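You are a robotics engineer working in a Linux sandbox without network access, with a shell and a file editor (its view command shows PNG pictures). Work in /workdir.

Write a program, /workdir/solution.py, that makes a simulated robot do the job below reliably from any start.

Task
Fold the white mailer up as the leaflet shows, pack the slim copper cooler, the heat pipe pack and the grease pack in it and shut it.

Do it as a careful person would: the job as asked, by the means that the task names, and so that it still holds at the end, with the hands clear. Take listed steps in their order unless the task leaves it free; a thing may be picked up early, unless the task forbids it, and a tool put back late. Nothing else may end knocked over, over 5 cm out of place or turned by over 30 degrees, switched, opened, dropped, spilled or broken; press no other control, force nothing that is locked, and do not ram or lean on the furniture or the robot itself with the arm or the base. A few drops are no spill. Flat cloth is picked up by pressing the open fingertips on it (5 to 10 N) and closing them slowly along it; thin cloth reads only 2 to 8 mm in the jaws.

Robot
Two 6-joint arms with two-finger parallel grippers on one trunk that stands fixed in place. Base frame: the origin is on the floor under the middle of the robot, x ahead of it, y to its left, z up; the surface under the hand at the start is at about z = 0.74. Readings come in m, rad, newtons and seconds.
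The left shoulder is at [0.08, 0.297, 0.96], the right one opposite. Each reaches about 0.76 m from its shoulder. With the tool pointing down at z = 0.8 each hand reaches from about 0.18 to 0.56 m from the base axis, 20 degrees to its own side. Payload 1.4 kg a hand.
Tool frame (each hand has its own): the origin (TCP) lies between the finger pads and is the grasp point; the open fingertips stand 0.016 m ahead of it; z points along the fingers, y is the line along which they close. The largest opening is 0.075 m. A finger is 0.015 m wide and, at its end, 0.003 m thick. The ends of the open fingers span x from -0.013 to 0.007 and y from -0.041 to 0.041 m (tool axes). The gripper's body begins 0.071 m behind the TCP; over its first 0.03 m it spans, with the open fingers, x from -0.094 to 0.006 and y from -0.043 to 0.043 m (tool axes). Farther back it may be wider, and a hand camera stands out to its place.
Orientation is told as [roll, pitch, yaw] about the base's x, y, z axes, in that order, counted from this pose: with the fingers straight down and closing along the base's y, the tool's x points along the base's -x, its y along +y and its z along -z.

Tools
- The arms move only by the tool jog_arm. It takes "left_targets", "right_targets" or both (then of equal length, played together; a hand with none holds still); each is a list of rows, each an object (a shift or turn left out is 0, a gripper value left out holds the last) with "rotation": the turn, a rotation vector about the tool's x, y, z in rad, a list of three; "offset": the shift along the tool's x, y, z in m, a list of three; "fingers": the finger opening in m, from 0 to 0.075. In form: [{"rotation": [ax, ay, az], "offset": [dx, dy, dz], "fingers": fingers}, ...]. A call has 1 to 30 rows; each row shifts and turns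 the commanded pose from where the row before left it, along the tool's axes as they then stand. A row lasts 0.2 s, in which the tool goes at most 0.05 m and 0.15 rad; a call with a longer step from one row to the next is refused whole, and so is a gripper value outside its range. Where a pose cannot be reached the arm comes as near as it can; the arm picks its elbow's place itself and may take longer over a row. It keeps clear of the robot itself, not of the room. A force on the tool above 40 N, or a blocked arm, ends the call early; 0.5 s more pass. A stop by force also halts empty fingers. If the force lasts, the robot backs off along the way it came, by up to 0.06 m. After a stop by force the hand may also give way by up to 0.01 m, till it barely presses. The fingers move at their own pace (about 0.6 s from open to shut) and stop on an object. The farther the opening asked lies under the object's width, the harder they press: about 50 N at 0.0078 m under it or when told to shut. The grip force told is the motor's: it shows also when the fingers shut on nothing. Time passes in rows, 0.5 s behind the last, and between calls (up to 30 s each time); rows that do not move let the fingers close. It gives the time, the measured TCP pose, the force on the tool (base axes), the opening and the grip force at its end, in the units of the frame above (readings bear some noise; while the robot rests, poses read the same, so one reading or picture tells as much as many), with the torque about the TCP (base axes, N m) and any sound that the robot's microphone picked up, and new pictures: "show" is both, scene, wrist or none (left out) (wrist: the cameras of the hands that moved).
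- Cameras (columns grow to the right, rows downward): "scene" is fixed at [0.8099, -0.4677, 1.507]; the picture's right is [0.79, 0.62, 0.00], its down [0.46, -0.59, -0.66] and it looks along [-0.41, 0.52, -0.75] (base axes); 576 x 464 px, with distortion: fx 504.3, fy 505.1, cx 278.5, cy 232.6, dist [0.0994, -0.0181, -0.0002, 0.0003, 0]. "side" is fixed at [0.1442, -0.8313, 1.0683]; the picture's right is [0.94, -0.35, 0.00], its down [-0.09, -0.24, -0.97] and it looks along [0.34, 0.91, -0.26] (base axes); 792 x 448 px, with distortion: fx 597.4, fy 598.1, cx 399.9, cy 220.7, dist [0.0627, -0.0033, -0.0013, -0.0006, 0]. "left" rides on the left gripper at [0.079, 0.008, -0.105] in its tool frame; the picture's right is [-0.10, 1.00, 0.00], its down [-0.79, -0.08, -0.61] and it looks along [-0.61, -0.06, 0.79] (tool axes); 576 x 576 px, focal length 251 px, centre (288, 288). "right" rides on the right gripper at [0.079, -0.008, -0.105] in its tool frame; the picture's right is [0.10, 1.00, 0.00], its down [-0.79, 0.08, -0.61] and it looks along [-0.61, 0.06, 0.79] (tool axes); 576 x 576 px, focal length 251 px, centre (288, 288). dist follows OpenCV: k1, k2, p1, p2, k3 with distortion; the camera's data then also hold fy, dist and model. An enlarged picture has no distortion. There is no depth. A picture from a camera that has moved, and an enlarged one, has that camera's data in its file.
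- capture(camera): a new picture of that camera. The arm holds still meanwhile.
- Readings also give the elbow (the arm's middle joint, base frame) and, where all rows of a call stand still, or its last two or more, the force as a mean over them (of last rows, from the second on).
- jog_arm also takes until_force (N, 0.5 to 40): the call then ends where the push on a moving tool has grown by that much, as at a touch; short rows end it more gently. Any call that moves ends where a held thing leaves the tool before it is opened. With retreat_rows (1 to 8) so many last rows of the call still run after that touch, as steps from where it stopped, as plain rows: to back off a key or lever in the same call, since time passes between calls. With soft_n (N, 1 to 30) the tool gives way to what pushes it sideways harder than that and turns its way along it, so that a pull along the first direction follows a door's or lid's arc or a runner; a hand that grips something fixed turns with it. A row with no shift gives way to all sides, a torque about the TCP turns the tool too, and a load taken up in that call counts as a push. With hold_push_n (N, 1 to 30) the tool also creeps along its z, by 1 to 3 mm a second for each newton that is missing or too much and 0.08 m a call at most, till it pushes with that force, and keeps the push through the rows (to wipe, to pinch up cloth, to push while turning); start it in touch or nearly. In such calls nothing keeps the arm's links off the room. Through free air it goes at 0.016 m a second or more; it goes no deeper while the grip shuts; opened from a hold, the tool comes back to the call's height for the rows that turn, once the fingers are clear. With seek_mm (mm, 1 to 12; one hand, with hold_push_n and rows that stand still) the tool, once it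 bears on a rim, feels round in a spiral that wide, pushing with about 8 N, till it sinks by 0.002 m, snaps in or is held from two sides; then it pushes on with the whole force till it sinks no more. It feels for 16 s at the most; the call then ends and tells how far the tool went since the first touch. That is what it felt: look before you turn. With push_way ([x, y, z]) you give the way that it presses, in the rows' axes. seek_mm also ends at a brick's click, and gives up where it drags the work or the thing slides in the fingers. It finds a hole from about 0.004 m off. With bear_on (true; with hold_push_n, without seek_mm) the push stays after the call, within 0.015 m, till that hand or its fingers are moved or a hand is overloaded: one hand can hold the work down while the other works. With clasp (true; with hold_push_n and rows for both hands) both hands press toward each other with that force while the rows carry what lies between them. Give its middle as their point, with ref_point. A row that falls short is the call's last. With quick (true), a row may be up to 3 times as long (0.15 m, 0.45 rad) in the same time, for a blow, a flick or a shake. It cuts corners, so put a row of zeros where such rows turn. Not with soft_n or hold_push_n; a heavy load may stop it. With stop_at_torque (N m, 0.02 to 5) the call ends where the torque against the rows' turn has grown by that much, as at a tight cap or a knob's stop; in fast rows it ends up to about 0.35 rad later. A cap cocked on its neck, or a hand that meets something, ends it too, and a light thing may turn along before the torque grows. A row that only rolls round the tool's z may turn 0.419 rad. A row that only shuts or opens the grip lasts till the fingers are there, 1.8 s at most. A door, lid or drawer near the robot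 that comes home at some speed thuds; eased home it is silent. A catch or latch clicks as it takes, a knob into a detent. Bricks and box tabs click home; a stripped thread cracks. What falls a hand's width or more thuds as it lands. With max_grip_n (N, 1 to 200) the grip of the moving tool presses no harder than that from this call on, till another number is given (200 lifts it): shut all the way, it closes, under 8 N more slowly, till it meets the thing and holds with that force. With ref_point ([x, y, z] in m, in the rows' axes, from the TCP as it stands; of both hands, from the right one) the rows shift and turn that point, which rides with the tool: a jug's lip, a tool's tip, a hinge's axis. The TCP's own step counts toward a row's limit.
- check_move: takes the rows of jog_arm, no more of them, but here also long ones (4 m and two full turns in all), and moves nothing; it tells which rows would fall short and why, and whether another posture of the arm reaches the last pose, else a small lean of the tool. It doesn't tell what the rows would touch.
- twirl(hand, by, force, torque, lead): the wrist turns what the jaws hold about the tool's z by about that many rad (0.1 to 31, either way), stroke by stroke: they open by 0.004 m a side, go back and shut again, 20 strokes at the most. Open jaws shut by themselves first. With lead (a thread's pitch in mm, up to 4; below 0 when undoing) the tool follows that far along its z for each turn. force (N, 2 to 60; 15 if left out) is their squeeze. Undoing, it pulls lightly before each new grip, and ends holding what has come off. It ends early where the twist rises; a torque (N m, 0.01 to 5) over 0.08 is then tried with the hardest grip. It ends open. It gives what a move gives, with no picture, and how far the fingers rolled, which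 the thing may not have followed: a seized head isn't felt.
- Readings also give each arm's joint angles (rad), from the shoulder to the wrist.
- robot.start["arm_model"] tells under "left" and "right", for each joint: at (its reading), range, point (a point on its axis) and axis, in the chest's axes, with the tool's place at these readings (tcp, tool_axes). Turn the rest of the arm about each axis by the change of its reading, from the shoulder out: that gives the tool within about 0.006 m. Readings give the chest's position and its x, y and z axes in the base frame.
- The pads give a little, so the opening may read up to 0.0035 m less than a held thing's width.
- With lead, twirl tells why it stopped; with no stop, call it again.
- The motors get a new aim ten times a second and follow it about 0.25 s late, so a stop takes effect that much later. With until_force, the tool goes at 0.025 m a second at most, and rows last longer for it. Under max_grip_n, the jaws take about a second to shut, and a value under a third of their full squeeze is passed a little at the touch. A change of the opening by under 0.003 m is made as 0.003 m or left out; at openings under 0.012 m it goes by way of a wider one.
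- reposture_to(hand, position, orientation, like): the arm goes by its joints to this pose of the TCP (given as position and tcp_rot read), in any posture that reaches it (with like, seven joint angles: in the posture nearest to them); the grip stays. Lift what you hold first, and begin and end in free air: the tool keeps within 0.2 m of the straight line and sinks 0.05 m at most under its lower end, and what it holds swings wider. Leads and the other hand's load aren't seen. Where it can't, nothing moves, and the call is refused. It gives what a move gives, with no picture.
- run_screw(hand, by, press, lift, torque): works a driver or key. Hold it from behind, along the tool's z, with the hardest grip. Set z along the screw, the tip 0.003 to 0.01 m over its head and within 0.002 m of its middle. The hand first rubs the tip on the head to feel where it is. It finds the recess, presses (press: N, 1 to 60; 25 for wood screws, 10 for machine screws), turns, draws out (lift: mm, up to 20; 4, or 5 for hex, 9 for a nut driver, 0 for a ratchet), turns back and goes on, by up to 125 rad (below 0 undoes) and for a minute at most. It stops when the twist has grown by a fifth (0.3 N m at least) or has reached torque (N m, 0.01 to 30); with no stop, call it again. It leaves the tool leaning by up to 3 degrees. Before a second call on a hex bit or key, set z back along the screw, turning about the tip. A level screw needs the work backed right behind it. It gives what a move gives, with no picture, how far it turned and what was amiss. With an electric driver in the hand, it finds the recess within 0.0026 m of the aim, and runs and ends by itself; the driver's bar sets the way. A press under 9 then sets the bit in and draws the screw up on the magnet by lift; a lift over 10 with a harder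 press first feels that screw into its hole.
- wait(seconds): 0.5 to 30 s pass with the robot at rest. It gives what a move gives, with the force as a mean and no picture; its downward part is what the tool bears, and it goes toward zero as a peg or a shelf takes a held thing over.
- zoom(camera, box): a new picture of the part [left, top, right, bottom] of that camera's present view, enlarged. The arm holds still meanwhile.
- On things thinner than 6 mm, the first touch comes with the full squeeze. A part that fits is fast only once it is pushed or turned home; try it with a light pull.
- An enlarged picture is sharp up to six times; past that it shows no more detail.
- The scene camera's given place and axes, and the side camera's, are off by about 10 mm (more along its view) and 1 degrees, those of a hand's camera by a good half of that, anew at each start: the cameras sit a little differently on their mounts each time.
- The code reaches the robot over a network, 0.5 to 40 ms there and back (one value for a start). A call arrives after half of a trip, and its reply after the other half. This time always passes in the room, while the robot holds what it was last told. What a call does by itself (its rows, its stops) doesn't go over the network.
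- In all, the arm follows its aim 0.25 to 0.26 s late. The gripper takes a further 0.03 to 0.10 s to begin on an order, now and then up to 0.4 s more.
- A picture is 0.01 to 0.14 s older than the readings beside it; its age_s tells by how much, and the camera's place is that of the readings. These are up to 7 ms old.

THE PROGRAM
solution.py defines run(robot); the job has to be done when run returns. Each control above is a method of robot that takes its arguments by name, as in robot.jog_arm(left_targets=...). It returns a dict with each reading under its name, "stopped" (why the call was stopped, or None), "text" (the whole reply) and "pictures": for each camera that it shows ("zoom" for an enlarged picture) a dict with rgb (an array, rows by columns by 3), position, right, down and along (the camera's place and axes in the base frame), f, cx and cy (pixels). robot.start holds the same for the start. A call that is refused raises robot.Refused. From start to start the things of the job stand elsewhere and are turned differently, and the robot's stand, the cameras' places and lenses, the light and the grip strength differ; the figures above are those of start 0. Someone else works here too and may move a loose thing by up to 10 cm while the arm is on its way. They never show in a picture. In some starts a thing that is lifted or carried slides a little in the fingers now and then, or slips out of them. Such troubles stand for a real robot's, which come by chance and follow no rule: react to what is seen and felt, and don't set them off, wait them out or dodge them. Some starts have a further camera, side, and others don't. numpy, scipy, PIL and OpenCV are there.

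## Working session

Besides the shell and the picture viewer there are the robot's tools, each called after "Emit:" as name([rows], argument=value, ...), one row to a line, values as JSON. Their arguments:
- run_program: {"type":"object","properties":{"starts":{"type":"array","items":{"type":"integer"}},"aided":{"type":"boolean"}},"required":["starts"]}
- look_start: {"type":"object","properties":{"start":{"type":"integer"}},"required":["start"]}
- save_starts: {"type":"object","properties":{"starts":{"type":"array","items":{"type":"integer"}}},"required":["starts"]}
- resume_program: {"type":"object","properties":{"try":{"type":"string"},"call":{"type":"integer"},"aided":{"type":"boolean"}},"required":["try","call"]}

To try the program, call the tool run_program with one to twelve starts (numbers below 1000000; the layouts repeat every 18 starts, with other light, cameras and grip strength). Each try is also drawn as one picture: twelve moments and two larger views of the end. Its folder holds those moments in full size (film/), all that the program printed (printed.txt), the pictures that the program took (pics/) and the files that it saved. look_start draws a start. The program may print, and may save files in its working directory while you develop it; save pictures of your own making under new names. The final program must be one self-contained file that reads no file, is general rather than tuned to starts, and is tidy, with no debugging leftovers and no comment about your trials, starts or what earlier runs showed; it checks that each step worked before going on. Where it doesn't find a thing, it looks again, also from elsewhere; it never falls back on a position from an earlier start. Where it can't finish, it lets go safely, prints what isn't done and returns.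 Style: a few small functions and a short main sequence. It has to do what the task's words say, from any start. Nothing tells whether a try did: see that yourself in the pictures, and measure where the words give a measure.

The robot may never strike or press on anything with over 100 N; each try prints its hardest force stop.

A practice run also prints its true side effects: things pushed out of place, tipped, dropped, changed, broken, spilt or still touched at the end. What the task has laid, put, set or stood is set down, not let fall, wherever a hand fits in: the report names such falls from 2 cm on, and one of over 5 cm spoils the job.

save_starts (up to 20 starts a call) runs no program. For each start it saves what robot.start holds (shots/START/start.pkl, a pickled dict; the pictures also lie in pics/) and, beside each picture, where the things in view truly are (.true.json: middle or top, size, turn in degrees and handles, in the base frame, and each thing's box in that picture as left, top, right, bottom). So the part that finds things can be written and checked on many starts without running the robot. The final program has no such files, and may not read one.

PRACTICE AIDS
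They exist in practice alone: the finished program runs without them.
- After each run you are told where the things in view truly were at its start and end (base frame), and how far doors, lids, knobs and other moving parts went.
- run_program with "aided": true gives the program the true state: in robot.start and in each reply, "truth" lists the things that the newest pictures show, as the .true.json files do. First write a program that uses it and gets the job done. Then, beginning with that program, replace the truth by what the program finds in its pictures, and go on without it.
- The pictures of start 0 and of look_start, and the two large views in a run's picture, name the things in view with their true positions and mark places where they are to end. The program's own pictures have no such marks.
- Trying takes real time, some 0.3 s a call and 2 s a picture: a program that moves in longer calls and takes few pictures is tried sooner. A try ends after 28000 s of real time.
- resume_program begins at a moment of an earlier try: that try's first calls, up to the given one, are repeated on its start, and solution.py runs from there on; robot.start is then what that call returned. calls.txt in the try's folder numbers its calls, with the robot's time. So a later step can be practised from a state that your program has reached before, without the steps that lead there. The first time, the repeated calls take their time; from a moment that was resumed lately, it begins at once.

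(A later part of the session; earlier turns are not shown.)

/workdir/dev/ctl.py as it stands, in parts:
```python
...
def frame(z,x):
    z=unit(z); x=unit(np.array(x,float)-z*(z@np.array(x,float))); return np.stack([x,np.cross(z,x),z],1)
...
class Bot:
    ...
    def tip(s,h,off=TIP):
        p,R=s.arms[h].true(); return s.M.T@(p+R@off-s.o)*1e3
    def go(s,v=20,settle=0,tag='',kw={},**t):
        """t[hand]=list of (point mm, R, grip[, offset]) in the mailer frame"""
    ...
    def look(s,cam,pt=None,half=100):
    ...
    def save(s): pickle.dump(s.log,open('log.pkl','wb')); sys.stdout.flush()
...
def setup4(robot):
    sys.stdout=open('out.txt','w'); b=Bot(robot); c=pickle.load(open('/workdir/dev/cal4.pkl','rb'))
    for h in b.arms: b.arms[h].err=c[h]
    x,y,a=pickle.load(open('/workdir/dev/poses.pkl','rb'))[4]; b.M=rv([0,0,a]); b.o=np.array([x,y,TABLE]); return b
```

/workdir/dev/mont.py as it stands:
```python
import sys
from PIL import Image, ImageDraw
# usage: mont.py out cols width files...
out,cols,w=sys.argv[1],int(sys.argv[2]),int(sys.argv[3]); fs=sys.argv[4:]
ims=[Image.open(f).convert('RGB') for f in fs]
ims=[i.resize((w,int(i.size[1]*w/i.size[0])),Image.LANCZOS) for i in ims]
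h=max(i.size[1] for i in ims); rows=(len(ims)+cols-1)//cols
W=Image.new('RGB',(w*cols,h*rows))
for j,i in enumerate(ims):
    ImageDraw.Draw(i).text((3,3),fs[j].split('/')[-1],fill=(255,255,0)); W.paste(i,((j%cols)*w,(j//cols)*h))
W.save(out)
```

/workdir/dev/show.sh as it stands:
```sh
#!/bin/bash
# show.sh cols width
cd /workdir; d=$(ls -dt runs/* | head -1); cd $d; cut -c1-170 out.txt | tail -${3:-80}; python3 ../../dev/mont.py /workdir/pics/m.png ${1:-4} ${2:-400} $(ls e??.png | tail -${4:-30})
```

View /workdir/start0/pics/000_scene.png

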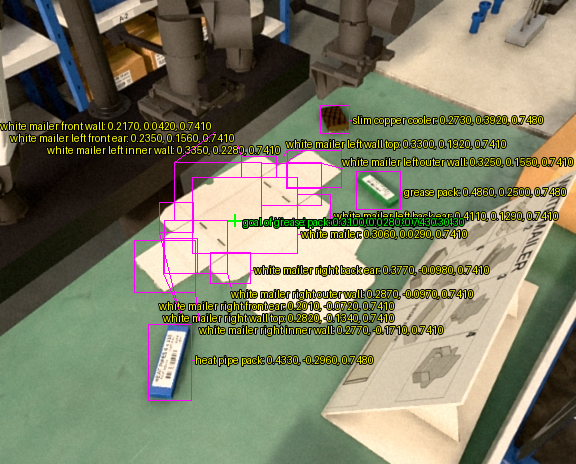

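View /workdir/pics/rect.png

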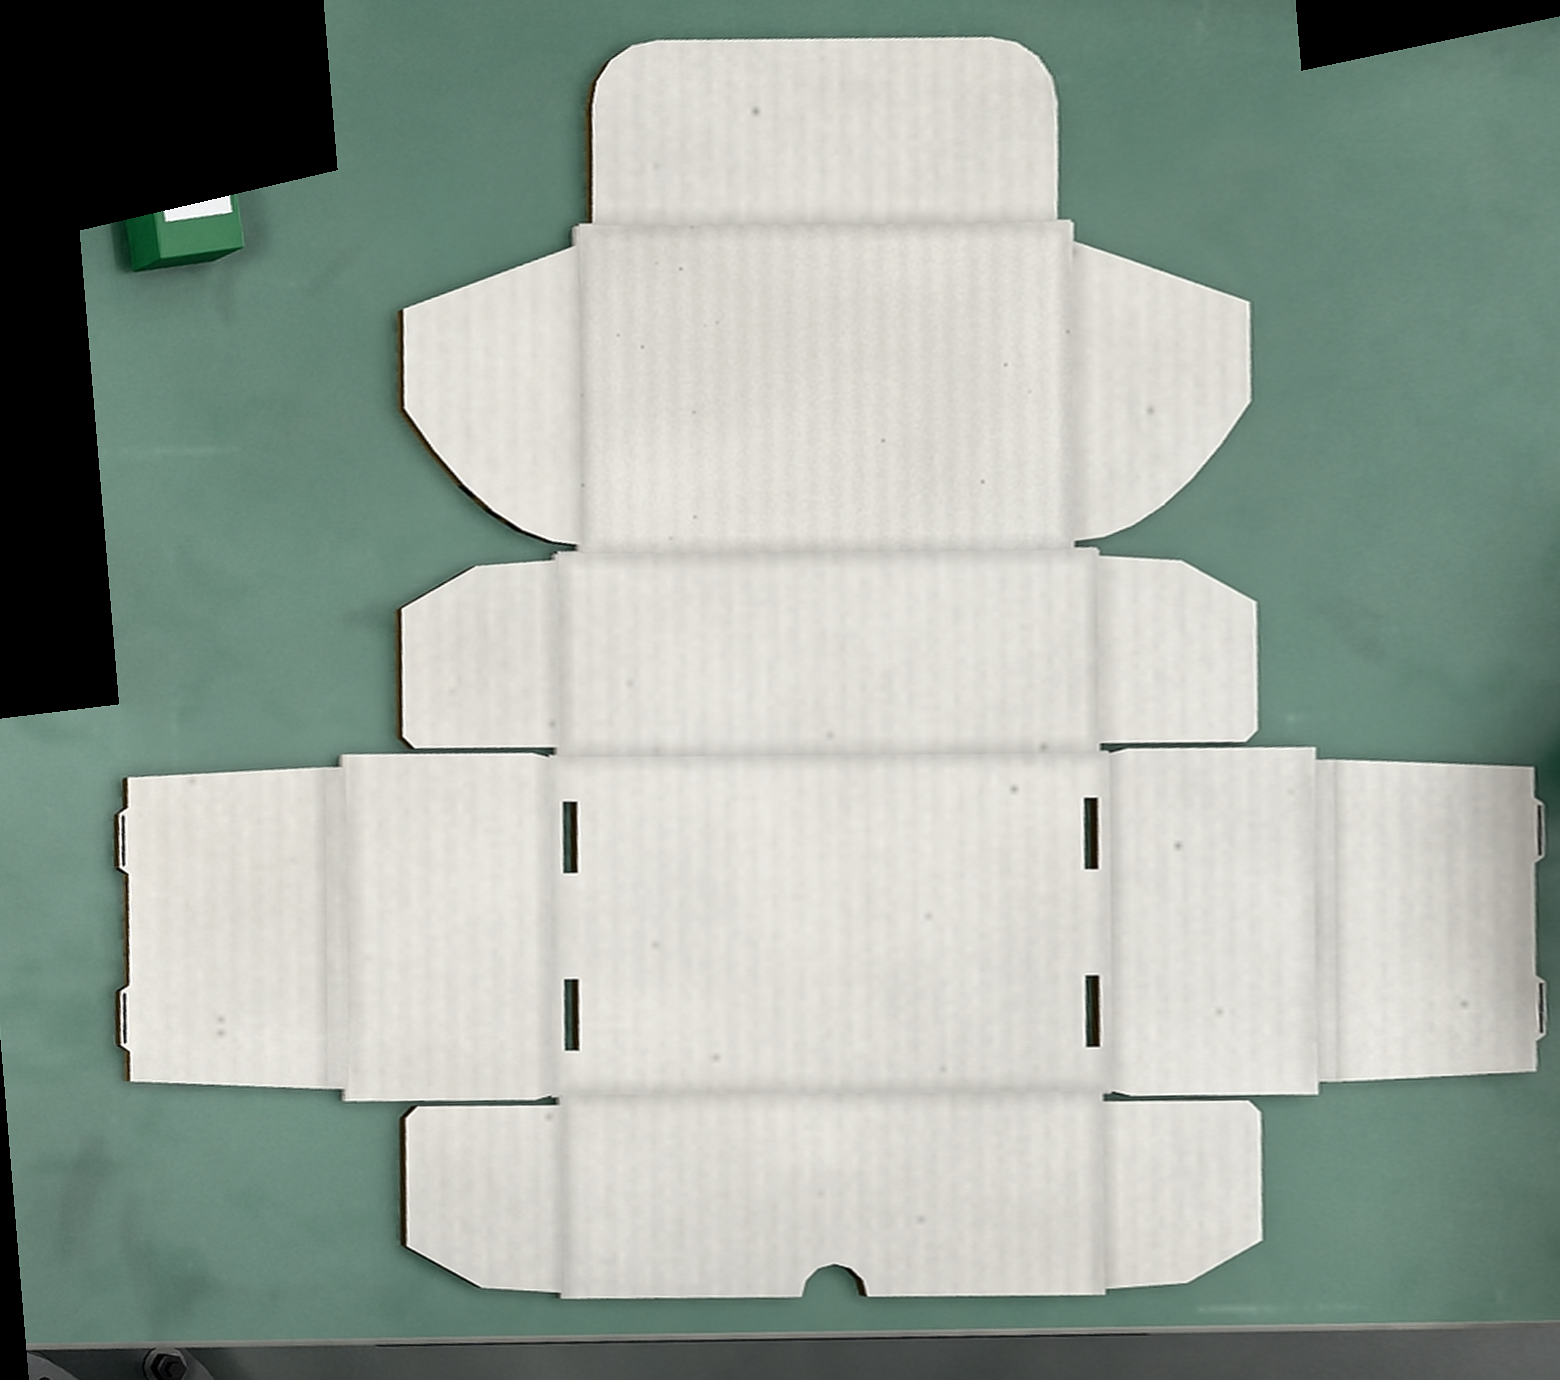

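```bash
cd /workdir; ls runs pics; cat runs/010*/out.txt | cut -c1-170 | head -40; python3 - <<'E'
import pickle,numpy as np
s=pickle.load(open('shots/4/start.pkl','rb'))
np.set_printoptions(precision=3,suppress=True)
for h in ('left','right'):
    m=s['arm_model'][h]
    print(h); 
    for k,v in m.items(): print(k,np.array(v))
E
```

```text
pics:
leaf.png
m.png
m2.png
rect.png
scenes0.png
scenes1.png

runs:
002_start7
003_start4
004_start4
005_start13
005_start4
005_start5
006_start4
007_start4
008_start4
009_start4
010_start4
 l [-70.  35. 100.] err [-0.4 -4.3 -1.2] F [-2.6 -7.2  1.3] q [ 18.  29. 105.  31.  57.  22.] w 0.0 t 5
 r [  50. -132.  100.] err [ 1.1  0.1 -1. ] F [0.5 1.2 3.4] q [ 63.  20. 107.  44. 101. -26.] w 75.0 t 5
 l [-70.  35.  10.] err [ 0.2  0.8 -0.1] F [-0.7 -5.1  1.8] q [ 17.  42. 109.  14.  57.  22.] w 0.0 t 7
 r [  50. -132.   10.] err [ 1.1 -0.4 -1.2] F [ 5.6 -1.7  1. ] q [ 64.  32. 115.  25. 101. -25.] w 75.0 t 7
 l [-70.  35. -20.] err [ 3.5  3.8 21.3] F [-4.  -6.3 12.8] q [ 17.  44. 108.  12.  54.  22.] w 0.0 t 8
 r [  50. -130.   -4.] err [ 1.8 -1.8  4. ] F [-0.8 -0.7 10.8] q [ 64.  33. 115.  24. 101. -26.] w 74.9 t 8
 r [  50. -110.   -1.] err [  3.6 -15.9   1.3] F [ 5.2 -7.1  3.2] q [ 61.  35. 112.  27.  98. -28.] w 75.0 t 10
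 r [  50.  -103.3   27. ] err [-0.5 -6.3 -4.1] F [-0.7  0.2 -4.9] q [ 60.  32. 110.  30.  99. -30.] w 75.0 t 12
  >> e01 FW=0.8 | ([0.361, 0.01, 0.741], -90.0, 0)
 r [ 50.  -91.2  41.4] err [ 0.1 -6.1 -3.6] F [-1.4 -1.  -4.4] q [ 58.  31. 107.  33.  99. -32.] w 75.0 t 13
  >> e02 FW=0.8 | ([0.361, 0.01, 0.741], -90.0, 0)
 r [  50.  -120.1   63.6] err [ 0.9 -1.4 -1.5] F [-6.8  3.9 -2.3] q [ 62.  25. 110.  37. 101. -27.] w 75.0 t 15
  >> e03 FW=0.8 | ([0.361, 0.01, 0.741], -90.0, 0)
  >> e04 FW=0.8 | ([0.361, 0.01, 0.741], -90.0, 0)
 r [  50. -140.    8.] err [ 3.6  5.7 20.7] F [ 0.  -0.1  2.9] q [ 69.  26. 119.  24. 111. -21.] w 75.0 t 27
 r [ 50.  -75.7  52.6] err [-0.7 14.8 12. ] F [ 0.1 -0.3 -3.6] q [ 58.  27. 108.  31. 109. -32.] w 75.0 t 29
  >> e05 FW=0.8 | ([0.361, 0.01, 0.741], -90.0, 0)
 r [  50.  -111.6    9.7] err [ 1.2  8.8 18. ] F [-0.1  0.4  3.9] q [ 65.  28. 116.  23. 111. -25.] w 75.0 t 32
  >> e06 FW=0.8 | ([0.361, 0.01, 0.741], -90.0, 0)
 r [ 50.  -56.5  56. ] err [-2.2 15.8 11.7] F [ 5.4 -4.4  1. ] q [ 56.  28. 105.  30. 109. -35.] w 75.0 t 34
  >> e07 FW=0.8 | ([0.361, 0.009, 0.741], -90.0, 0)
 r [  50.  -111.6    9.7] err [ 1.6  8.5 18.4] F [0.5 1.  4.5] q [ 65.  28. 116.  23. 111. -26.] w 75.0 t 37
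  >> e08 FW=0.8 | ([0.362, 0.009, 0.741], -90.0, 0)
 r [ 50.  -37.3  52.6] err [-0.7 13.6  7.8] F [ 6.8 -5.2  1. ] q [ 54.  31. 103.  30. 108. -37.] w 75.0 t 40
  >> e09 FW=0.8 | ([0.362, 0.009, 0.741], -90.0, 0)
 r [  50.  -111.6    9.7] err [ 1.2  7.8 18. ] F [0.9 1.1 3. ] q [ 65.  28. 116.  23. 111. -26.] w 75.0 t 44
  >> e10 FW=0.8 | ([0.362, 0.009, 0.741], -90.0, 0)
 r [ 50.  -20.5  42.9] err [ 0.6 11.9  4.7] F [ 6.  -5.5  1.2] q [ 52.  34. 102.  28. 108. -39.] w 75.0 t 47
  >> e11 FW=0.8 | ([0.362, 0.009, 0.741], -90.0, 0)
 r [  50.  -111.6    9.7] err [ 1.3  9.8 18.4] F [-0.   0.7  3.9] q [ 64.  28. 116.  23. 111. -26.] w 75.0 t 51
  >> e12 FW=0.8 | ([0.362, 0.009, 0.741], -90.0, 0)
  >> e13 FW=0.8 | ([0.362, 0.009, 0.741], -90.0, 0)
  >> e14 FW=0.8 | ([0.362, 0.008, 0.741], -90.0, 0)
left
at [-0.727  0.404  0.     1.439  1.276  1.577 -0.711]
range [[-2.583  3.019]
 [-1.536  2.059]
 [ 0.     0.   ]
 [ 0.035  3.054]
 [-1.536  1.536]
 [ 0.035  3.107]
 [-2.059  2.059]]
point [[ 0.06   0.3   -0.041]
 [ 0.075  0.313  0.   ]
 [ 0.075  0.313  0.   ]
 [ 0.152  0.382  0.243]
 [ 0.341  0.55   0.235]
 [ 0.371  0.577  0.162]
 [ 0.342  0.552  0.126]]
axis [[ 0.     0.    -1.   ]
 [-0.665  0.747  0.   ]
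 [ 0.     0.     0.   ]
 [-0.665  0.747  0.   ]
 [-0.665  0.747  0.   ]
 [ 0.747  0.665  0.022]
 [-0.012 -0.02   1.   ]]
slides [False False False False False False False]
tcp [ 0.3    0.554 -0.006]
tool_axes [[-1.    -0.016 -0.013]
 [-0.017  1.     0.02 ]
 [ 0.012  0.02  -1.   ]]
right
at [0.564 0.302 0.    1.591 1.234 1.553 0.546]
range [[-2.583  3.019]
 [-1.536  2.059]
 [ 0.     0.   ]
 [ 0.035  3.054]
 [-1.536  1.536]
 [ 0.035  3.107]
 [-2.059  2.059]]
point [[ 0.06  -0.3   -0.041]
 [ 0.077 -0.289  0.   ]
 [ 0.077 -0.289  0.   ]
 [ 0.143 -0.247  0.252]
 [ 0.356 -0.113  0.231]
 [ 0.39  -0.091  0.158]
 [ 0.357 -0.112  0.122]]
axis [[ 0.     0.     1.   ]
 [-0.535  0.845  0.   ]
 [ 0.     0.     0.   ]
 [-0.535  0.845  0.   ]
 [-0.535  0.845  0.   ]
 [-0.845 -0.535 -0.014]
 [ 0.003  0.022 -1.   ]]
slides [False False False False False False False]
tcp [ 0.313 -0.109 -0.009]
tool_axes [[-1.    -0.018 -0.003]
 [-0.018  1.     0.022]
 [ 0.003  0.022 -1.   ]]
```

```bash
cd /workdir; cat > solution.py <<'E'
import sys; sys.path.insert(0,'/workdir/dev')
from ctl import *
def run(robot):
    b=setup4(robot); d=np.radians; c=lambda a:np.cos(d(a)); s=lambda a:np.sin(d(a))
    RL=frame([0.4,-0.2,-1],[0,1,0])
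    RF=lambda al:frame([0,c(al),-s(al)],[1,0,0]); HI=[.001,.038,.016]
    see=lambda:b.look('side',[0,-40,40],90)
    R=RF(76)
    b.go(v=40,left=([-60,35,100],RL,0.0),right=([50,-130,100],R,0.075,HI))
    b.go(left=([-60,35,10],RL,0.0),right=([50,-130,10],R,0.075,HI),settle=1)
    b.go(left=([-60,35,-20],RL,0.0),right=([50,-129,-3],R,0.075,HI))
    b.go(v=8,right=([50,-100,-1],R,0.075,HI)); see()
    for z in (4,8,14,22,32):
        b.go(v=4,right=([50,-100+z*z/100,z],R,0.075,HI)); see()
    arc=lambda a,r,R,g=0.075,off=HI:([50,-56.5-r*c(a),r*s(a)],R,g,off)
    b.go(v=6,right=[arc(a,50,R) for a in (40,50)]); see()
    b.go(v=6,right=[([50,-135,40],R,0.075,HI)]); see()
    robot.wait(seconds=10); see()
    b.go(right=([50,-135,6],R,0.075,HI))
    for A in (70,90,110,130,150):
        b.go(v=10,right=[arc(a,52,R) for a in range(10,A+1,10)]); see()
        b.go(v=10,right=[arc(a,56,R) for a in range(A,9,-10)]); see()
    robot.wait(seconds=10); see()
    robot.wait(seconds=30); see()
    b.save()
E
```

```text
(no output)
```

Emit:
run_program(starts=[4], aided=true)

```text
start 4: the program ran to its end; ended at 111 s after 48 calls; force stops 0; side effects: parcel is still touched; picture: runs/011_start4/film.png
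truly, at the start (base frame, m): white mailer middle [0.359, 0.013, 0.741], turned -90.0 degrees; slim copper cooler middle [0.464, 0.322, 0.748], turned 128.0 degrees; white mailer inside top [0.363, 0.013, 0.743], turned -90.0 degrees; heat pipe pack middle [0.448, -0.297, 0.748], turned -32.0 degrees; grease pack middle [0.633, 0.233, 0.748], turned -173.0 degrees; white mailer right outer wall middle [0.358, -0.115, 0.741], turned to -0.0 degrees (shut 90.0, open 0.0); white mailer right front ear middle [0.269, -0.101, 0.741], turned to -0.0 degrees (shut 90.0, open 0.0); white mailer right wall top middle [0.358, -0.152, 0.741], turned to 0.0 degrees (shut 90.0, open 0.0); white mailer right inner wall middle [0.358, -0.189, 0.741], turned to 0.0 degrees (shut 90.0, open 0.0); white mailer right back ear middle [0.448, -0.103, 0.741], turned to 0.0 degrees (shut 90.0, open 0.0); white mailer front wall middle [0.269, 0.014, 0.741], turned to 0.0 degrees (shut 90.0, open 0.0); white mailer back wall middle [0.45, 0.012, 0.741], turned to -0.0 degrees (shut 90.0, open 0.0); white mailer right lid wing middle [0.538, -0.096, 0.741], turned to 0.0 degrees (shut 90.0, open 0.0); white mailer left front ear middle [0.271, 0.129, 0.741], turned to -0.0 degrees (shut 90.0, open 0.0); white mailer lid middle [0.539, 0.011, 0.741], turned to -0.0 degrees (shut 90.0, open 0.0); white mailer left outer wall middle [0.361, 0.14, 0.741], turned to -0.0 degrees (shut 90.0, open 0.0)
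truly, at the end (base frame, m): white mailer middle [0.373, 0.007, 0.741], turned -87.0 degrees; slim copper cooler middle [0.464, 0.322, 0.748], turned 128.0 degrees; white mailer inside top [0.377, 0.007, 0.743], turned -87.0 degrees; heat pipe pack middle [0.448, -0.297, 0.748], turned -32.0 degrees; grease pack middle [0.633, 0.233, 0.748], turned -173.0 degrees; white mailer front wall middle [0.283, 0.002, 0.742], turned to 1.1 degrees (shut 90.0, open 0.0); white mailer left outer wall middle [0.367, 0.134, 0.742], turned to 0.0 degrees (shut 90.0, open 0.0); white mailer right front ear middle [0.29, -0.113, 0.742], turned to 0.0 degrees (shut 90.0, open 0.0); white mailer left front ear middle [0.279, 0.117, 0.742], turned to -0.0 degrees (shut 90.0, open 0.0); white mailer left wall top middle [0.365, 0.171, 0.742], turned to -0.0 degrees (shut 90.0, open 0.0); white mailer left back ear middle [0.457, 0.126, 0.742], turned to 0.0 degrees (shut 90.0, open 0.0); white mailer right outer wall middle [0.38, -0.121, 0.742], turned to -0.0 degrees (shut 90.0, open 0.0); white mailer back wall middle [0.464, 0.011, 0.741], turned to -0.0 degrees (shut 90.0, open 0.0); white mailer left inner wall middle [0.364, 0.208, 0.742], turned to -0.0 degrees (shut 90.0, open 0.0); white mailer right wall top middle [0.381, -0.158, 0.742], turned to 0.0 degrees (shut 90.0, open 0.0); white mailer right inner wall middle [0.383, -0.195, 0.742], turned to -0.0 degrees (shut 90.0, open 0.0)
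truly, parts that move: white mailer right outer wall turns from 90 (shut) to 0 (open) degrees: -0 at the start, -0 to -0 on the way, -0 at the end; white mailer right front ear turns from 90 (shut) to 0 (open) degrees: -0 at the start, -0 to -0 on the way, 0 at the end; white mailer right wall top turns from 90 (shut) to 0 (open) degrees: 0 at the start, 0 to 0 on the way, 0 at the end; white mailer right inner wall turns from 90 (shut) to 0 (open) degrees: 0 at the start, 0 to 0 on the way, -0 at the end; white mailer right back ear turns from 90 (shut) to 0 (open) degrees: 0 at the start, 0 to 0 on the way, 0 at the end; white mailer front wall turns from 90 (shut) to 0 (open) degrees: 0 at the start, 0 to 1.2 on the way, 1.1 at the end; white mailer back wall turns from 90 (shut) to 0 (open) degrees: -0 at the start, -0 to -0 on the way, -0 at the end; white mailer right lid wing turns from 90 (shut) to 0 (open) degrees: 0 at the start, 0 to 0 on the way, 0 at the end
```

```bash
cd /workdir; bash dev/show.sh 6 300
```

```text
   UNREACHABLE left 0 0.23637685025932734 [ 22.9  17.2 118.   43.1  66.3 115. ]
 l [-60.  35. 100.] err [  0.3 -66.7  11.2] F [ 1.2  7.5 -1.7] q [ 23.  17. 118.  43.  66. 116.] w 0.0 t 9
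 r [  50. -130.  100.] err [ 1.1  0.6 -1.1] F [-0.2  0.5  3.5] q [ 64.  20. 108.  43. 103. -25.] w 75.0 t 9
   UNREACHABLE left 0 0.23649329721063247 [ 22.9  31.  124.   23.3  66.3 115. ]
 l [-60.  35.  10.] err [ -0.6 -67.3  13.3] F [-0.4 -0.9 -2.8] q [ 23.  31. 124.  23.  66. 116.] w 0.0 t 12
 r [  50. -130.   10.] err [ 1.5 -0.3 -1.6] F [ 0.3  0.7 -2.8] q [ 65.  31. 116.  24. 103. -25.] w 75.0 t 12
   UNREACHABLE left 0 0.23653051363575614 [ 22.9  36.8 124.4  17.2  66.3 115. ]
 l [-60.  35. -20.] err [  0.4 -67.9  23.9] F [-3.7 -1.4 13.8] q [ 23.  35. 125.  19.  65. 115.] w 0.0 t 13
 r [  50. -129.   -3.] err [ 2.1 -1.6  3.1] F [ 0.9 -1.6  9.7] q [ 64.  33. 116.  23. 103. -25.] w 74.9 t 13
 r [  50. -100.   -1.] err [  5.8 -21.9   1. ] F [ 5.8 -8.1  5.3] q [ 61.  35. 112.  26.  98. -29.] w 75.0 t 14
  >> e01  | ([0.361, 0.012, 0.741], -90.0, 0)
 r [ 50.  -99.8   4. ] err [  7.8 -17.2  -2. ] F [ 0.9 -3.2 -3.8] q [ 60.  34. 112.  27.  99. -29.] w 75.0 t 16
  >> e02  | ([0.365, 0.011, 0.741], -88.0, 0)
 r [ 50.  -99.4   8. ] err [  7.9 -16.1  -5.3] F [-0.1 -2.3 -5.2] q [ 60.  34. 112.  27. 100. -29.] w 75.0 t 17
  >> e03  | ([0.365, 0.011, 0.741], -88.0, 0)
 r [ 50. -98.  14.] err [ 3.2 -9.2 -2.7] F [-0.7 -1.  -4.8] q [ 60.  33. 111.  27. 100. -30.] w 75.0 t 18
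  >> e04 FW=1.2 | ([0.366, 0.011, 0.741], -88.0, 0)
 r [ 50.  -95.2  22. ] err [-0.5 -6.1 -3.3] F [-1.2  0.3 -5.1] q [ 59.  32. 111.  28. 100. -30.] w 75.0 t 20
  >> e05 FW=1.2 | ([0.366, 0.011, 0.741], -88.0, 0)
 r [ 50.  -89.8  32. ] err [-0.7 -6.1 -4.1] F [ 0.  -0.5 -4.6] q [ 59.  32. 109.  30. 100. -31.] w 75.0 t 21
  >> e06 FW=1.2 | ([0.366, 0.011, 0.741], -88.0, 0)
 r [ 50.  -88.6  38.3] err [-1.6 -5.7 -2.8] F [-1.2  0.2 -5.7] q [ 59.  31. 108.  32. 101. -31.] w 75.0 t 23
  >> e07 FW=1.2 | ([0.366, 0.011, 0.741], -88.0, 0)
 r [  50. -135.   40.] err [ 2.4 -1.2 -2.9] F [-6.3  3.4 -2.3] q [ 65.  27. 114.  30. 103. -24.] w 75.0 t 25
  >> e08 FW=1.2 | ([0.366, 0.011, 0.741], -88.0, 0)
  >> e09 FW=1.2 | ([0.366, 0.011, 0.741], -88.0, 0)
 r [  50. -135.    6.] err [ 3.6 -1.8 -1.9] F [0.4 0.1 2.6] q [ 65.  31. 117.  23. 103. -24.] w 75.0 t 38
 r [ 50.  -74.3  48.9] err [ 3.5 -1.  -4.2] F [ 4.3 -2.9 -1.3] q [ 56.  31. 106.  33. 102. -33.] w 75.0 t 40
  >> e10 FW=1.2 | ([0.366, 0.011, 0.741], -88.0, 0)
 r [  50.  -111.6    9.7] err [ 2.6  0.6 -1.4] F [-0.1  1.2  3.1] q [ 61.  32. 114.  25. 103. -28.] w 75.0 t 42
  >> e11 FW=1.2 | ([0.366, 0.011, 0.741], -88.0, 0)
 r [ 50.  -56.5  52. ] err [  3.8 -10.1  -0.2] F [ 6.9 -8.1  1.7] q [ 55.  31. 103.  36. 101. -36.] w 75.0 t 45
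  >> e12 FW=1.2 | ([0.367, 0.01, 0.741], -88.0, 0)
 r [  50.  -111.6    9.7] err [ 1.7  0.1 -0.7] F [1.1 0.5 3.5] q [ 62.  32. 113.  25. 103. -28.] w 75.0 t 48
  >> e13 FW=1.2 | ([0.367, 0.01, 0.741], -88.0, 0)
 r [ 50.  -38.7  48.9] err [  5.9 -20.7   4.6] F [  8.9 -13.    3.8] q [ 54.  33. 100.  39.  99. -39.] w 75.0 t 51
  >> e14 FW=1.2 | ([0.367, 0.01, 0.741], -87.0, 0)
 r [  50.  -111.6    9.7] err [ 1.3 -1.2 -2. ] F [0.1 0.1 2.8] q [ 62.  33. 113.  25. 103. -28.] w 75.0 t 54
  >> e15 FW=1.2 | ([0.367, 0.01, 0.741], -87.0, 0)
 r [ 50.  -23.1  39.8] err [  3.5 -11.7  -2.6] F [ 7.8 -8.6  1. ] q [ 51.  37.  97.  36.  99. -40.] w 75.0 t 58
  >> e16 FW=1.2 | ([0.37, 0.009, 0.741], -87.0, 0)
 r [  50.  -111.6    9.7] err [ 1.3  0.4 -0.7] F [-0.   1.7  3.6] q [ 62.  32. 113.  25. 103. -28.] w 75.0 t 61
  >> e17 FW=1.2 | ([0.37, 0.007, 0.741], -87.0, 0)
 r [ 50.  -11.5  26. ] err [  2.4 -15.9  -0. ] F [  6.5 -10.9   3.8] q [ 50.  39.  97.  34.  99. -41.] w 75.0 t 65
  >> e18 FW=1.2 | ([0.374, 0.009, 0.741], -87.0, 0)
 r [  50.  -111.6    9.7] err [ 2.2 -0.8 -1.4] F [-1.   1.2  3. ] q [ 62.  32. 114.  24. 103. -28.] w 75.0 t 69
  >> e19 FW=1.2 | ([0.373, 0.007, 0.741], -87.0, 0)
  >> e20 FW=1.2 | ([0.373, 0.007, 0.741], -87.0, 0)
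  >> e21 FW=1.1 | ([0.373, 0.007, 0.741], -87.0, 0)
```

View /workdir/pics/m.png

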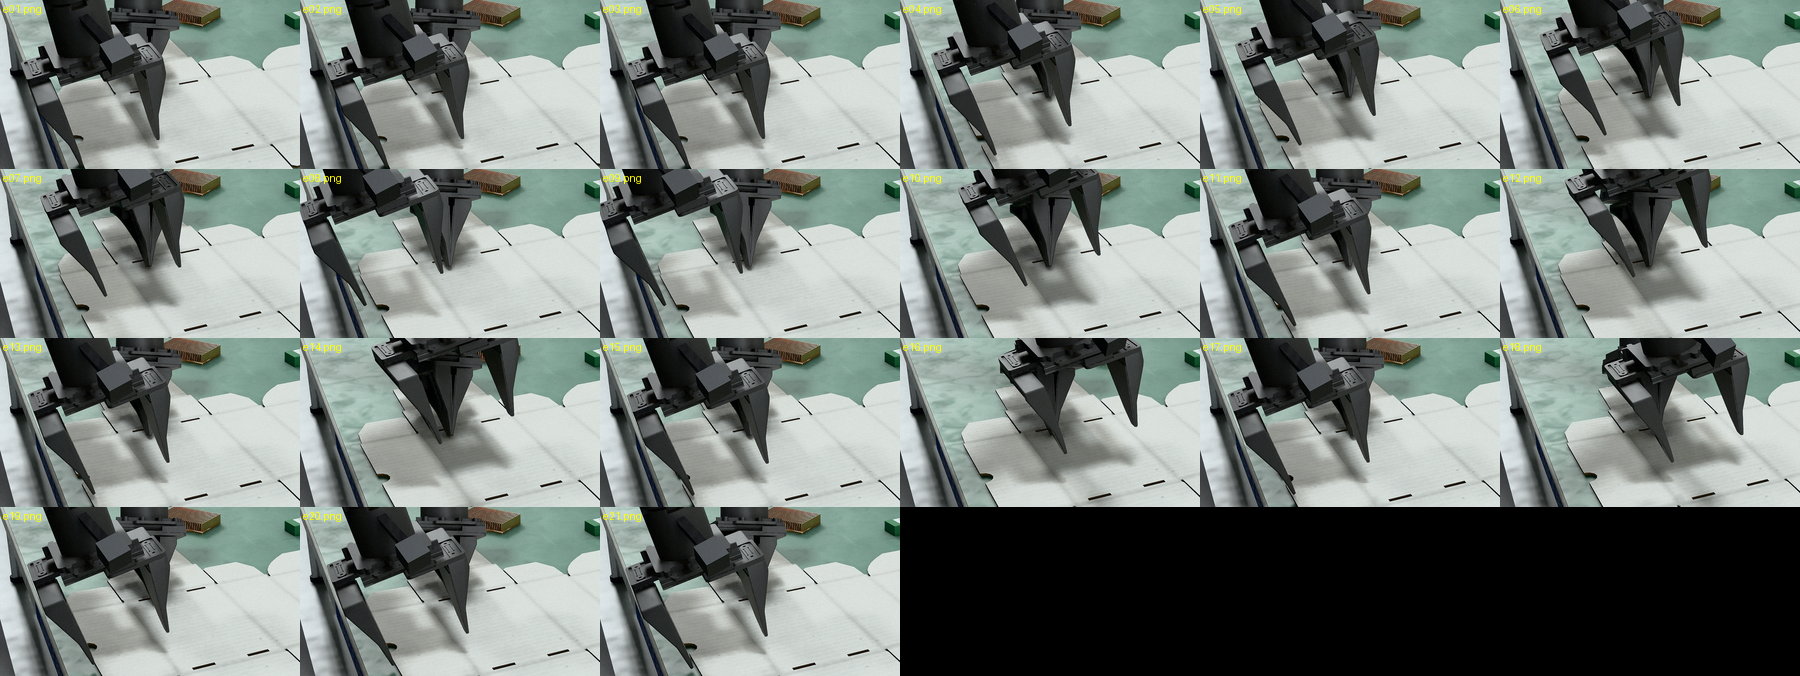

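```bash
cd /workdir; cat > solution.py <<'E'
import sys; sys.path.insert(0,'/workdir/dev')
from ctl import *
def run(robot):
    b=setup4(robot); d=np.radians; c=lambda a:np.cos(d(a)); s=lambda a:np.sin(d(a))
    RF=lambda al:frame([0,c(al),-s(al)],[1,0,0]); 
    IN=lambda g:[.001,-g/2,.016]; OUTF=lambda g:[.001,g/2,.016]
    see=lambda:b.look('side',[50,-90,20],55)
    def rep(): w=b.R.width; print('      outer',b.tip('right',np.array(OUTF(w))),'inner',b.tip('right',np.array(IN(w))),'gf',b.last['right_finger_force'])
    R=RF(87)
    b.go(v=40,right=([50,-130,100],R,0.075,OUTF(.075)))
    b.go(right=([50,-130,8],R,0.075,OUTF(.075)),settle=2); rep()
    b.go(v=6,right=([50,-130,-18],R,0.075,OUTF(.075))); rep(); see()
    b.go(v=6,right=([50,-130,-18],R,0.055,OUTF(.075)),kw=dict(max_grip_n=10)); rep(); see()
    for al,g in ((91,.055),(95,.055),(100,.055),(105,.055),(110,.055)):
        b.go(v=6,right=([50,-65,-14],RF(al),g,IN(g))); rep(); see()
    b.go(v=6,right=([50,-65,-14],RF(110),.075,IN(.055))); rep(); see()
    b.go(v=6,right=([50,-65,60],RF(100),.075,IN(.055))); rep(); see()
    b.save()
E
```

```text
(no output)
```

Emit:
run_program(starts=[4], aided=true)

```text
start 4: the program ran to its end; ended at 29 s after 22 calls; force stops 0; side effects: none; picture: runs/012_start4/film.png
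truly, at the start (base frame, m): white mailer middle [0.359, 0.013, 0.741], turned -90.0 degrees; slim copper cooler middle [0.464, 0.322, 0.748], turned 128.0 degrees; white mailer inside top [0.363, 0.013, 0.743], turned -90.0 degrees; heat pipe pack middle [0.448, -0.297, 0.748], turned -32.0 degrees; grease pack middle [0.633, 0.233, 0.748], turned -173.0 degrees; white mailer right outer wall middle [0.358, -0.115, 0.741], turned to -0.0 degrees (shut 90.0, open 0.0); white mailer right front ear middle [0.269, -0.101, 0.741], turned to -0.0 degrees (shut 90.0, open 0.0); white mailer right wall top middle [0.358, -0.152, 0.741], turned to 0.0 degrees (shut 90.0, open 0.0); white mailer right inner wall middle [0.358, -0.189, 0.741], turned to 0.0 degrees (shut 90.0, open 0.0); white mailer right back ear middle [0.448, -0.103, 0.741], turned to 0.0 degrees (shut 90.0, open 0.0); white mailer front wall middle [0.269, 0.014, 0.741], turned to 0.0 degrees (shut 90.0, open 0.0); white mailer back wall middle [0.45, 0.012, 0.741], turned to -0.0 degrees (shut 90.0, open 0.0); white mailer right lid wing middle [0.538, -0.096, 0.741], turned to 0.0 degrees (shut 90.0, open 0.0); white mailer left front ear middle [0.271, 0.129, 0.741], turned to -0.0 degrees (shut 90.0, open 0.0); white mailer lid middle [0.539, 0.011, 0.741], turned to -0.0 degrees (shut 90.0, open 0.0); white mailer left outer wall middle [0.361, 0.14, 0.741], turned to -0.0 degrees (shut 90.0, open 0.0)
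truly, at the end (base frame, m): white mailer middle [0.358, 0.008, 0.742], turned -90.0 degrees; slim copper cooler middle [0.464, 0.322, 0.748], turned 128.0 degrees; white mailer inside top [0.362, 0.008, 0.743], turned -90.0 degrees; heat pipe pack middle [0.448, -0.297, 0.748], turned -32.0 degrees; grease pack middle [0.633, 0.233, 0.748], turned -173.0 degrees; white mailer front wall middle [0.268, 0.008, 0.744], turned to 5.1 degrees (shut 90.0, open 0.0); white mailer right front ear middle [0.269, -0.107, 0.744], turned to 0.0 degrees (shut 90.0, open 0.0); white mailer right outer wall middle [0.358, -0.12, 0.742], turned to 0.0 degrees (shut 90.0, open 0.0); white mailer right wall top middle [0.358, -0.157, 0.742], turned to -0.0 degrees (shut 90.0, open 0.0); white mailer left front ear middle [0.269, 0.123, 0.744], turned to 0.0 degrees (shut 90.0, open 0.0); white mailer right inner wall middle [0.358, -0.194, 0.742], turned to -0.0 degrees (shut 90.0, open 0.0); white mailer back wall middle [0.449, 0.008, 0.742], turned to -0.0 degrees (shut 90.0, open 0.0); white mailer right back ear middle [0.447, -0.107, 0.742], turned to 0.0 degrees (shut 90.0, open 0.0); white mailer left outer wall middle [0.359, 0.135, 0.742], turned to 0.0 degrees (shut 90.0, open 0.0); white mailer left wall top middle [0.359, 0.173, 0.742], turned to -0.0 degrees (shut 90.0, open 0.0); white mailer left back ear middle [0.448, 0.123, 0.742], turned to 0.0 degrees (shut 90.0, open 0.0)
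truly, parts that move: white mailer right outer wall turns from 90 (shut) to 0 (open) degrees: -0 at the start, -0 to -0 on the way, 0 at the end; white mailer right front ear turns from 90 (shut) to 0 (open) degrees: -0 at the start, -0 to -0 on the way, 0 at the end; white mailer right wall top turns from 90 (shut) to 0 (open) degrees: 0 at the start, 0 to 0 on the way, -0 at the end; white mailer right inner wall turns from 90 (shut) to 0 (open) degrees: 0 at the start, 0 to 0 on the way, -0 at the end; white mailer right back ear turns from 90 (shut) to 0 (open) degrees: 0 at the start, 0 to 0 on the way, 0 at the end; white mailer front wall turns from 90 (shut) to 0 (open) degrees: 0 at the start, 0 to 21.7 on the way, 5.1 at the end; white mailer back wall turns from 90 (shut) to 0 (open) degrees: -0 at the start, -0 to -0 on the way, -0 at the end; white mailer right lid wing turns from 90 (shut) to 0 (open) degrees: 0 at the start, 0 to 0 on the way, 0 at the end
```

```bash
cd /workdir; bash dev/show.sh 3 500
```

```text
 r [  50. -130.  100.] err [-0.6 -0.9 -0.5] F [0.1 0.7 3.3] q [ 60.  24. 102.  49.  93. -30.] w 75.0 t 5
 r [  50. -130.    8.] err [-0.8  0.4 -0.3] F [-1.1  0.8 -3.3] q [ 59.  35. 109.  31.  93. -30.] w 75.0 t 8
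      outer [  49.2 -129.6    7.7] inner [ 49.  -54.7  11.8] gf 0.0
 r [  50. -130.  -18.] err [-0.5 -1.8 16.4] F [ 1.5 -0.5 16.4] q [ 60.  37. 110.  29.  93. -29.] w 74.9 t 10
      outer [  49.5 -131.7   -1.6] inner [ 49.3 -56.9   2.2] gf 0.0
  >> e01  | ([0.359, 0.013, 0.741], -90.0, 0)
 r [  50. -130.  -18.] err [-1.5 -4.8 16.5] F [ 0.2 -1.2 16.8] q [ 60.  37. 110.  29.  92. -29.] w 60.2 t 16
      outer [  48.5 -127.4   -1.2] inner [ 48.8 -67.3   1.4] gf 7.3
  >> e02  | ([0.358, 0.013, 0.742], -91.0, 0)
 r [ 50. -65. -14.] err [-1.8 -3.4 15.8] F [ 5.1 -7.5 10.2] q [ 58.  38. 106.  33.  89. -30.] w 57.0 t 18
      outer [  47.8 -124.4    2.7] inner [ 48.2 -67.4   1.7] gf 9.3
  >> e03 FW=2.9 | ([0.361, 0.013, 0.741], -91.0, 0)
 r [ 50. -65. -14.] err [-1.6 -3.2 16.2] F [ 4.8 -7.1 10.1] q [ 57.  39. 103.  37.  87. -32.] w 57.0 t 19
      outer [  48.  -124.1    6.4] inner [ 48.4 -67.2   2.1] gf 9.4
  >> e04 FW=6 | ([0.361, 0.013, 0.741], -91.0, 0)
 r [ 50. -65. -14.] err [-1.9 -2.  17.5] F [ 5.2 -6.7 10.5] q [ 55.  41.  99.  42.  83. -34.] w 57.0 t 20
      outer [  47.8 -122.3   12.7] inner [ 48.1 -66.    3.4] gf 9.0
  >> e05 FW=12 | ([0.361, 0.013, 0.741], -91.0, 0)
 r [ 50. -65. -14.] err [-1.5 -2.5 18. ] F [ 4.1 -6.7 11.6] q [ 53.  44.  95.  48.  78. -37.] w 57.0 t 21
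      outer [  48.2 -121.6   18.3] inner [ 48.5 -66.5   3.7] gf 9.2
  >> e06 FW=17 | ([0.361, 0.013, 0.741], -91.0, 0)
 r [ 50. -65. -14.] err [-1.5 -1.9 19.2] F [ 3.3 -7.3 10.7] q [ 51.  47.  90.  54.  75. -40.] w 57.0 t 23
      outer [  48.1 -119.6   24.2] inner [ 48.5 -66.    4.9] gf 9.0
  >> e07 FW=22 | ([0.361, 0.013, 0.741], -91.0, 0)
 r [ 50. -65. -14.] err [-0.7 -3.  21.3] F [0.2 0.  0.2] q [ 51.  47.  90.  54.  75. -40.] w 74.9 t 25
      outer [  48.9 -129.1   29.4] inner [ 49.3 -58.7   3.9] gf 0.1
  >> e08 FW=5 | ([0.361, 0.013, 0.742], -91.0, 0)
 r [ 50. -65.  60.] err [ 3.1 -2.3 -2.9] F [-5.7  5.8 -2.5] q [ 54.  35.  96.  53.  82. -35.] w 74.9 t 28
      outer [  52.6 -131.1   68.9] inner [ 53.1 -57.5  55.3] gf 0.1
  >> e09 FW=5 | ([0.358, 0.008, 0.742], -90.0, 0)
```

View /workdir/pics/m.png

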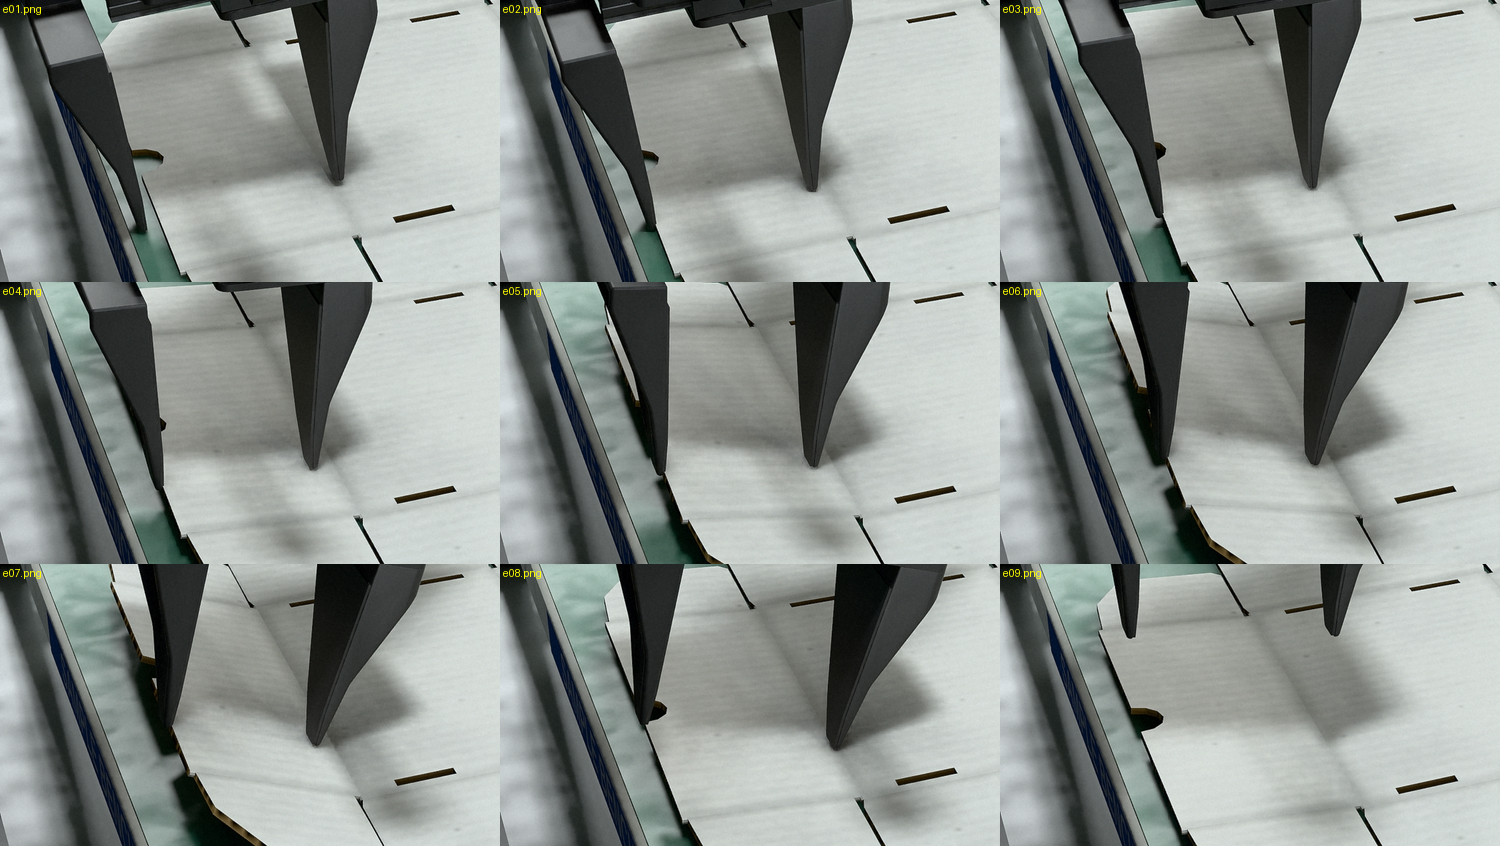

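```bash
cd /workdir; cat > solution.py <<'E'
import sys; sys.path.insert(0,'/workdir/dev')
from ctl import *
def run(robot):
    b=setup4(robot); d=np.radians; c=lambda a:np.cos(d(a)); s=lambda a:np.sin(d(a))
    RF=lambda al:frame([0,c(al),-s(al)],[1,0,0]); 
    IN=lambda g:[.001,-g/2,.016]; OUTF=lambda g:[.001,g/2,.016]
    see=lambda:b.look('side',[20,-50,30],85)
    def rep(): w=b.R.width; print('      outer',b.tip('right',np.array(OUTF(w))),'inner',b.tip('right',np.array(IN(w))),'gf',b.last['right_finger_force'])
    R=RF(87); X=60
    RL=frame([0.7,0,-1],[0,-1,0])
    b.go(v=40,right=([X,-128,100],R,0.075,OUTF(.075)),left=([-70,35,100],RL,0.0))
    b.go(right=([X,-128,8],R,0.075,OUTF(.075)),left=([-70,35,10],RL,0.0),settle=2); rep()
    b.go(v=6,right=([X,-128,-14],R,0.075,OUTF(.075))); rep()
    b.go(v=6,right=([X,-128,-14],R,0.060,OUTF(.075)),kw=dict(max_grip_n=10)); rep(); see()
    b.go(v=6,right=[([X,-62,-12],RF(al),.06,IN(.06)) for al in (92,100,110,120)]); rep(); see()
    b.go(v=6,right=[([X,-62,-8],RF(al),.06,IN(.06)) for al in (130,)]); rep(); see()
    b.go(v=6,right=([X,-62,4],RF(130),.075,IN(.06))); rep(); see()
    b.go(v=10,right=([X,-62,40],RF(100),.075,IN(.06))); rep(); see()
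    b.go(v=6,left=([-70,35,-20],RL,0.0))
    R=RF(76); HI=OUTF(.075)
    arc=lambda a,r,R,g=0.075,off=HI:([X,-56.5-r*c(a),r*s(a)],R,g,off)
    b.go(right=[([X,-135,40],R,0.075,HI),([X,-135,3],R,0.075,HI)],settle=1)
    for A in (50,70,90,110,130,150):
        b.go(v=10,right=[([X,-110,3],R,0.075,HI)]+[arc(a,50,R) for a in range(10,A+1,10)]); see()
        b.go(v=10,right=[arc(a,56,R) for a in range(A,9,-10)]+[([X,-125,4],R,0.075,HI)]); see()
    robot.wait(seconds=10); see()
    robot.wait(seconds=30); see()
    b.save()
E
```

```text
(no output)
```

Emit:
run_program(starts=[4], aided=true)

```text
start 4: the program ran to its end; ended at 108 s after 46 calls; force stops 0; side effects: parcel is still touched; picture: runs/013_start4/film.png
truly, at the start (base frame, m): white mailer middle [0.359, 0.013, 0.741], turned -90.0 degrees; slim copper cooler middle [0.464, 0.322, 0.748], turned 128.0 degrees; white mailer inside top [0.363, 0.013, 0.743], turned -90.0 degrees; heat pipe pack middle [0.448, -0.297, 0.748], turned -32.0 degrees; grease pack middle [0.633, 0.233, 0.748], turned -173.0 degrees; white mailer right outer wall middle [0.358, -0.115, 0.741], turned to -0.0 degrees (shut 90.0, open 0.0); white mailer right front ear middle [0.269, -0.101, 0.741], turned to -0.0 degrees (shut 90.0, open 0.0); white mailer right wall top middle [0.358, -0.152, 0.741], turned to 0.0 degrees (shut 90.0, open 0.0); white mailer right inner wall middle [0.358, -0.189, 0.741], turned to 0.0 degrees (shut 90.0, open 0.0); white mailer right back ear middle [0.448, -0.103, 0.741], turned to 0.0 degrees (shut 90.0, open 0.0); white mailer front wall middle [0.269, 0.014, 0.741], turned to 0.0 degrees (shut 90.0, open 0.0); white mailer back wall middle [0.45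, 0.012, 0.741], turned to -0.0 degrees (shut 90.0, open 0.0); white mailer right lid wing middle [0.538, -0.096, 0.741], turned to 0.0 degrees (shut 90.0, open 0.0); white mailer left front ear middle [0.271, 0.129, 0.741], turned to -0.0 degrees (shut 90.0, open 0.0); white mailer lid middle [0.539, 0.011, 0.741], turned to -0.0 degrees (shut 90.0, open 0.0); white mailer left outer wall middle [0.361, 0.14, 0.741], turned to -0.0 degrees (shut 90.0, open 0.0)
truly, at the end (base frame, m): white mailer middle [0.371, 0.002, 0.741], turned -87.0 degrees; slim copper cooler middle [0.464, 0.322, 0.748], turned 128.0 degrees; white mailer inside top [0.375, 0.002, 0.743], turned -87.0 degrees; heat pipe pack middle [0.448, -0.297, 0.748], turned -32.0 degrees; grease pack middle [0.633, 0.233, 0.748], turned -173.0 degrees; white mailer front wall middle [0.281, -0.003, 0.742], turned to -0.0 degrees (shut 90.0, open 0.0); white mailer left back ear middle [0.454, 0.122, 0.742], turned to 0.0 degrees (shut 90.0, open 0.0); white mailer left outer wall middle [0.364, 0.129, 0.741], turned to 0.0 degrees (shut 90.0, open 0.0); white mailer right front ear middle [0.289, -0.118, 0.742], turned to 0.0 degrees (shut 90.0, open 0.0); white mailer left wall top middle [0.362, 0.166, 0.742], turned to 0.0 degrees (shut 90.0, open 0.0); white mailer back wall middle [0.462, 0.007, 0.741], turned to 0.0 degrees (shut 90.0, open 0.0); white mailer left inner wall middle [0.36, 0.203, 0.742], turned to -0.0 degrees (shut 90.0, open 0.0); white mailer left front ear middle [0.276, 0.112, 0.742], turned to 0.0 degrees (shut 90.0, open 0.0); white mailer right outer wall middle [0.379, -0.126, 0.742], turned to -0.0 degrees (shut 90.0, open 0.0); white mailer left lid wing middle [0.544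, 0.119, 0.742], turned to 0.0 degrees (shut 90.0, open 0.0); white mailer right wall top middle [0.381, -0.163, 0.742], turned to 0.0 degrees (shut 90.0, open 0.0)
truly, parts that move: white mailer right outer wall turns from 90 (shut) to 0 (open) degrees: -0 at the start, -0 to -0 on the way, -0 at the end; white mailer right front ear turns from 90 (shut) to 0 (open) degrees: -0 at the start, -0 to -0 on the way, 0 at the end; white mailer right wall top turns from 90 (shut) to 0 (open) degrees: 0 at the start, 0 to 0 on the way, 0 at the end; white mailer right inner wall turns from 90 (shut) to 0 (open) degrees: 0 at the start, 0 to 0 on the way, 0 at the end; white mailer right back ear turns from 90 (shut) to 0 (open) degrees: 0 at the start, 0 to 0 on the way, 0 at the end; white mailer front wall turns from 90 (shut) to 0 (open) degrees: 0 at the start, 0 to 0.1 on the way, -0 at the end; white mailer back wall turns from 90 (shut) to 0 (open) degrees: -0 at the start, -0 to -0 on the way, 0 at the end; white mailer right lid wing turns from 90 (shut) to 0 (open) degrees: 0 at the start, 0 to 0 on the way, 0 at the end
```

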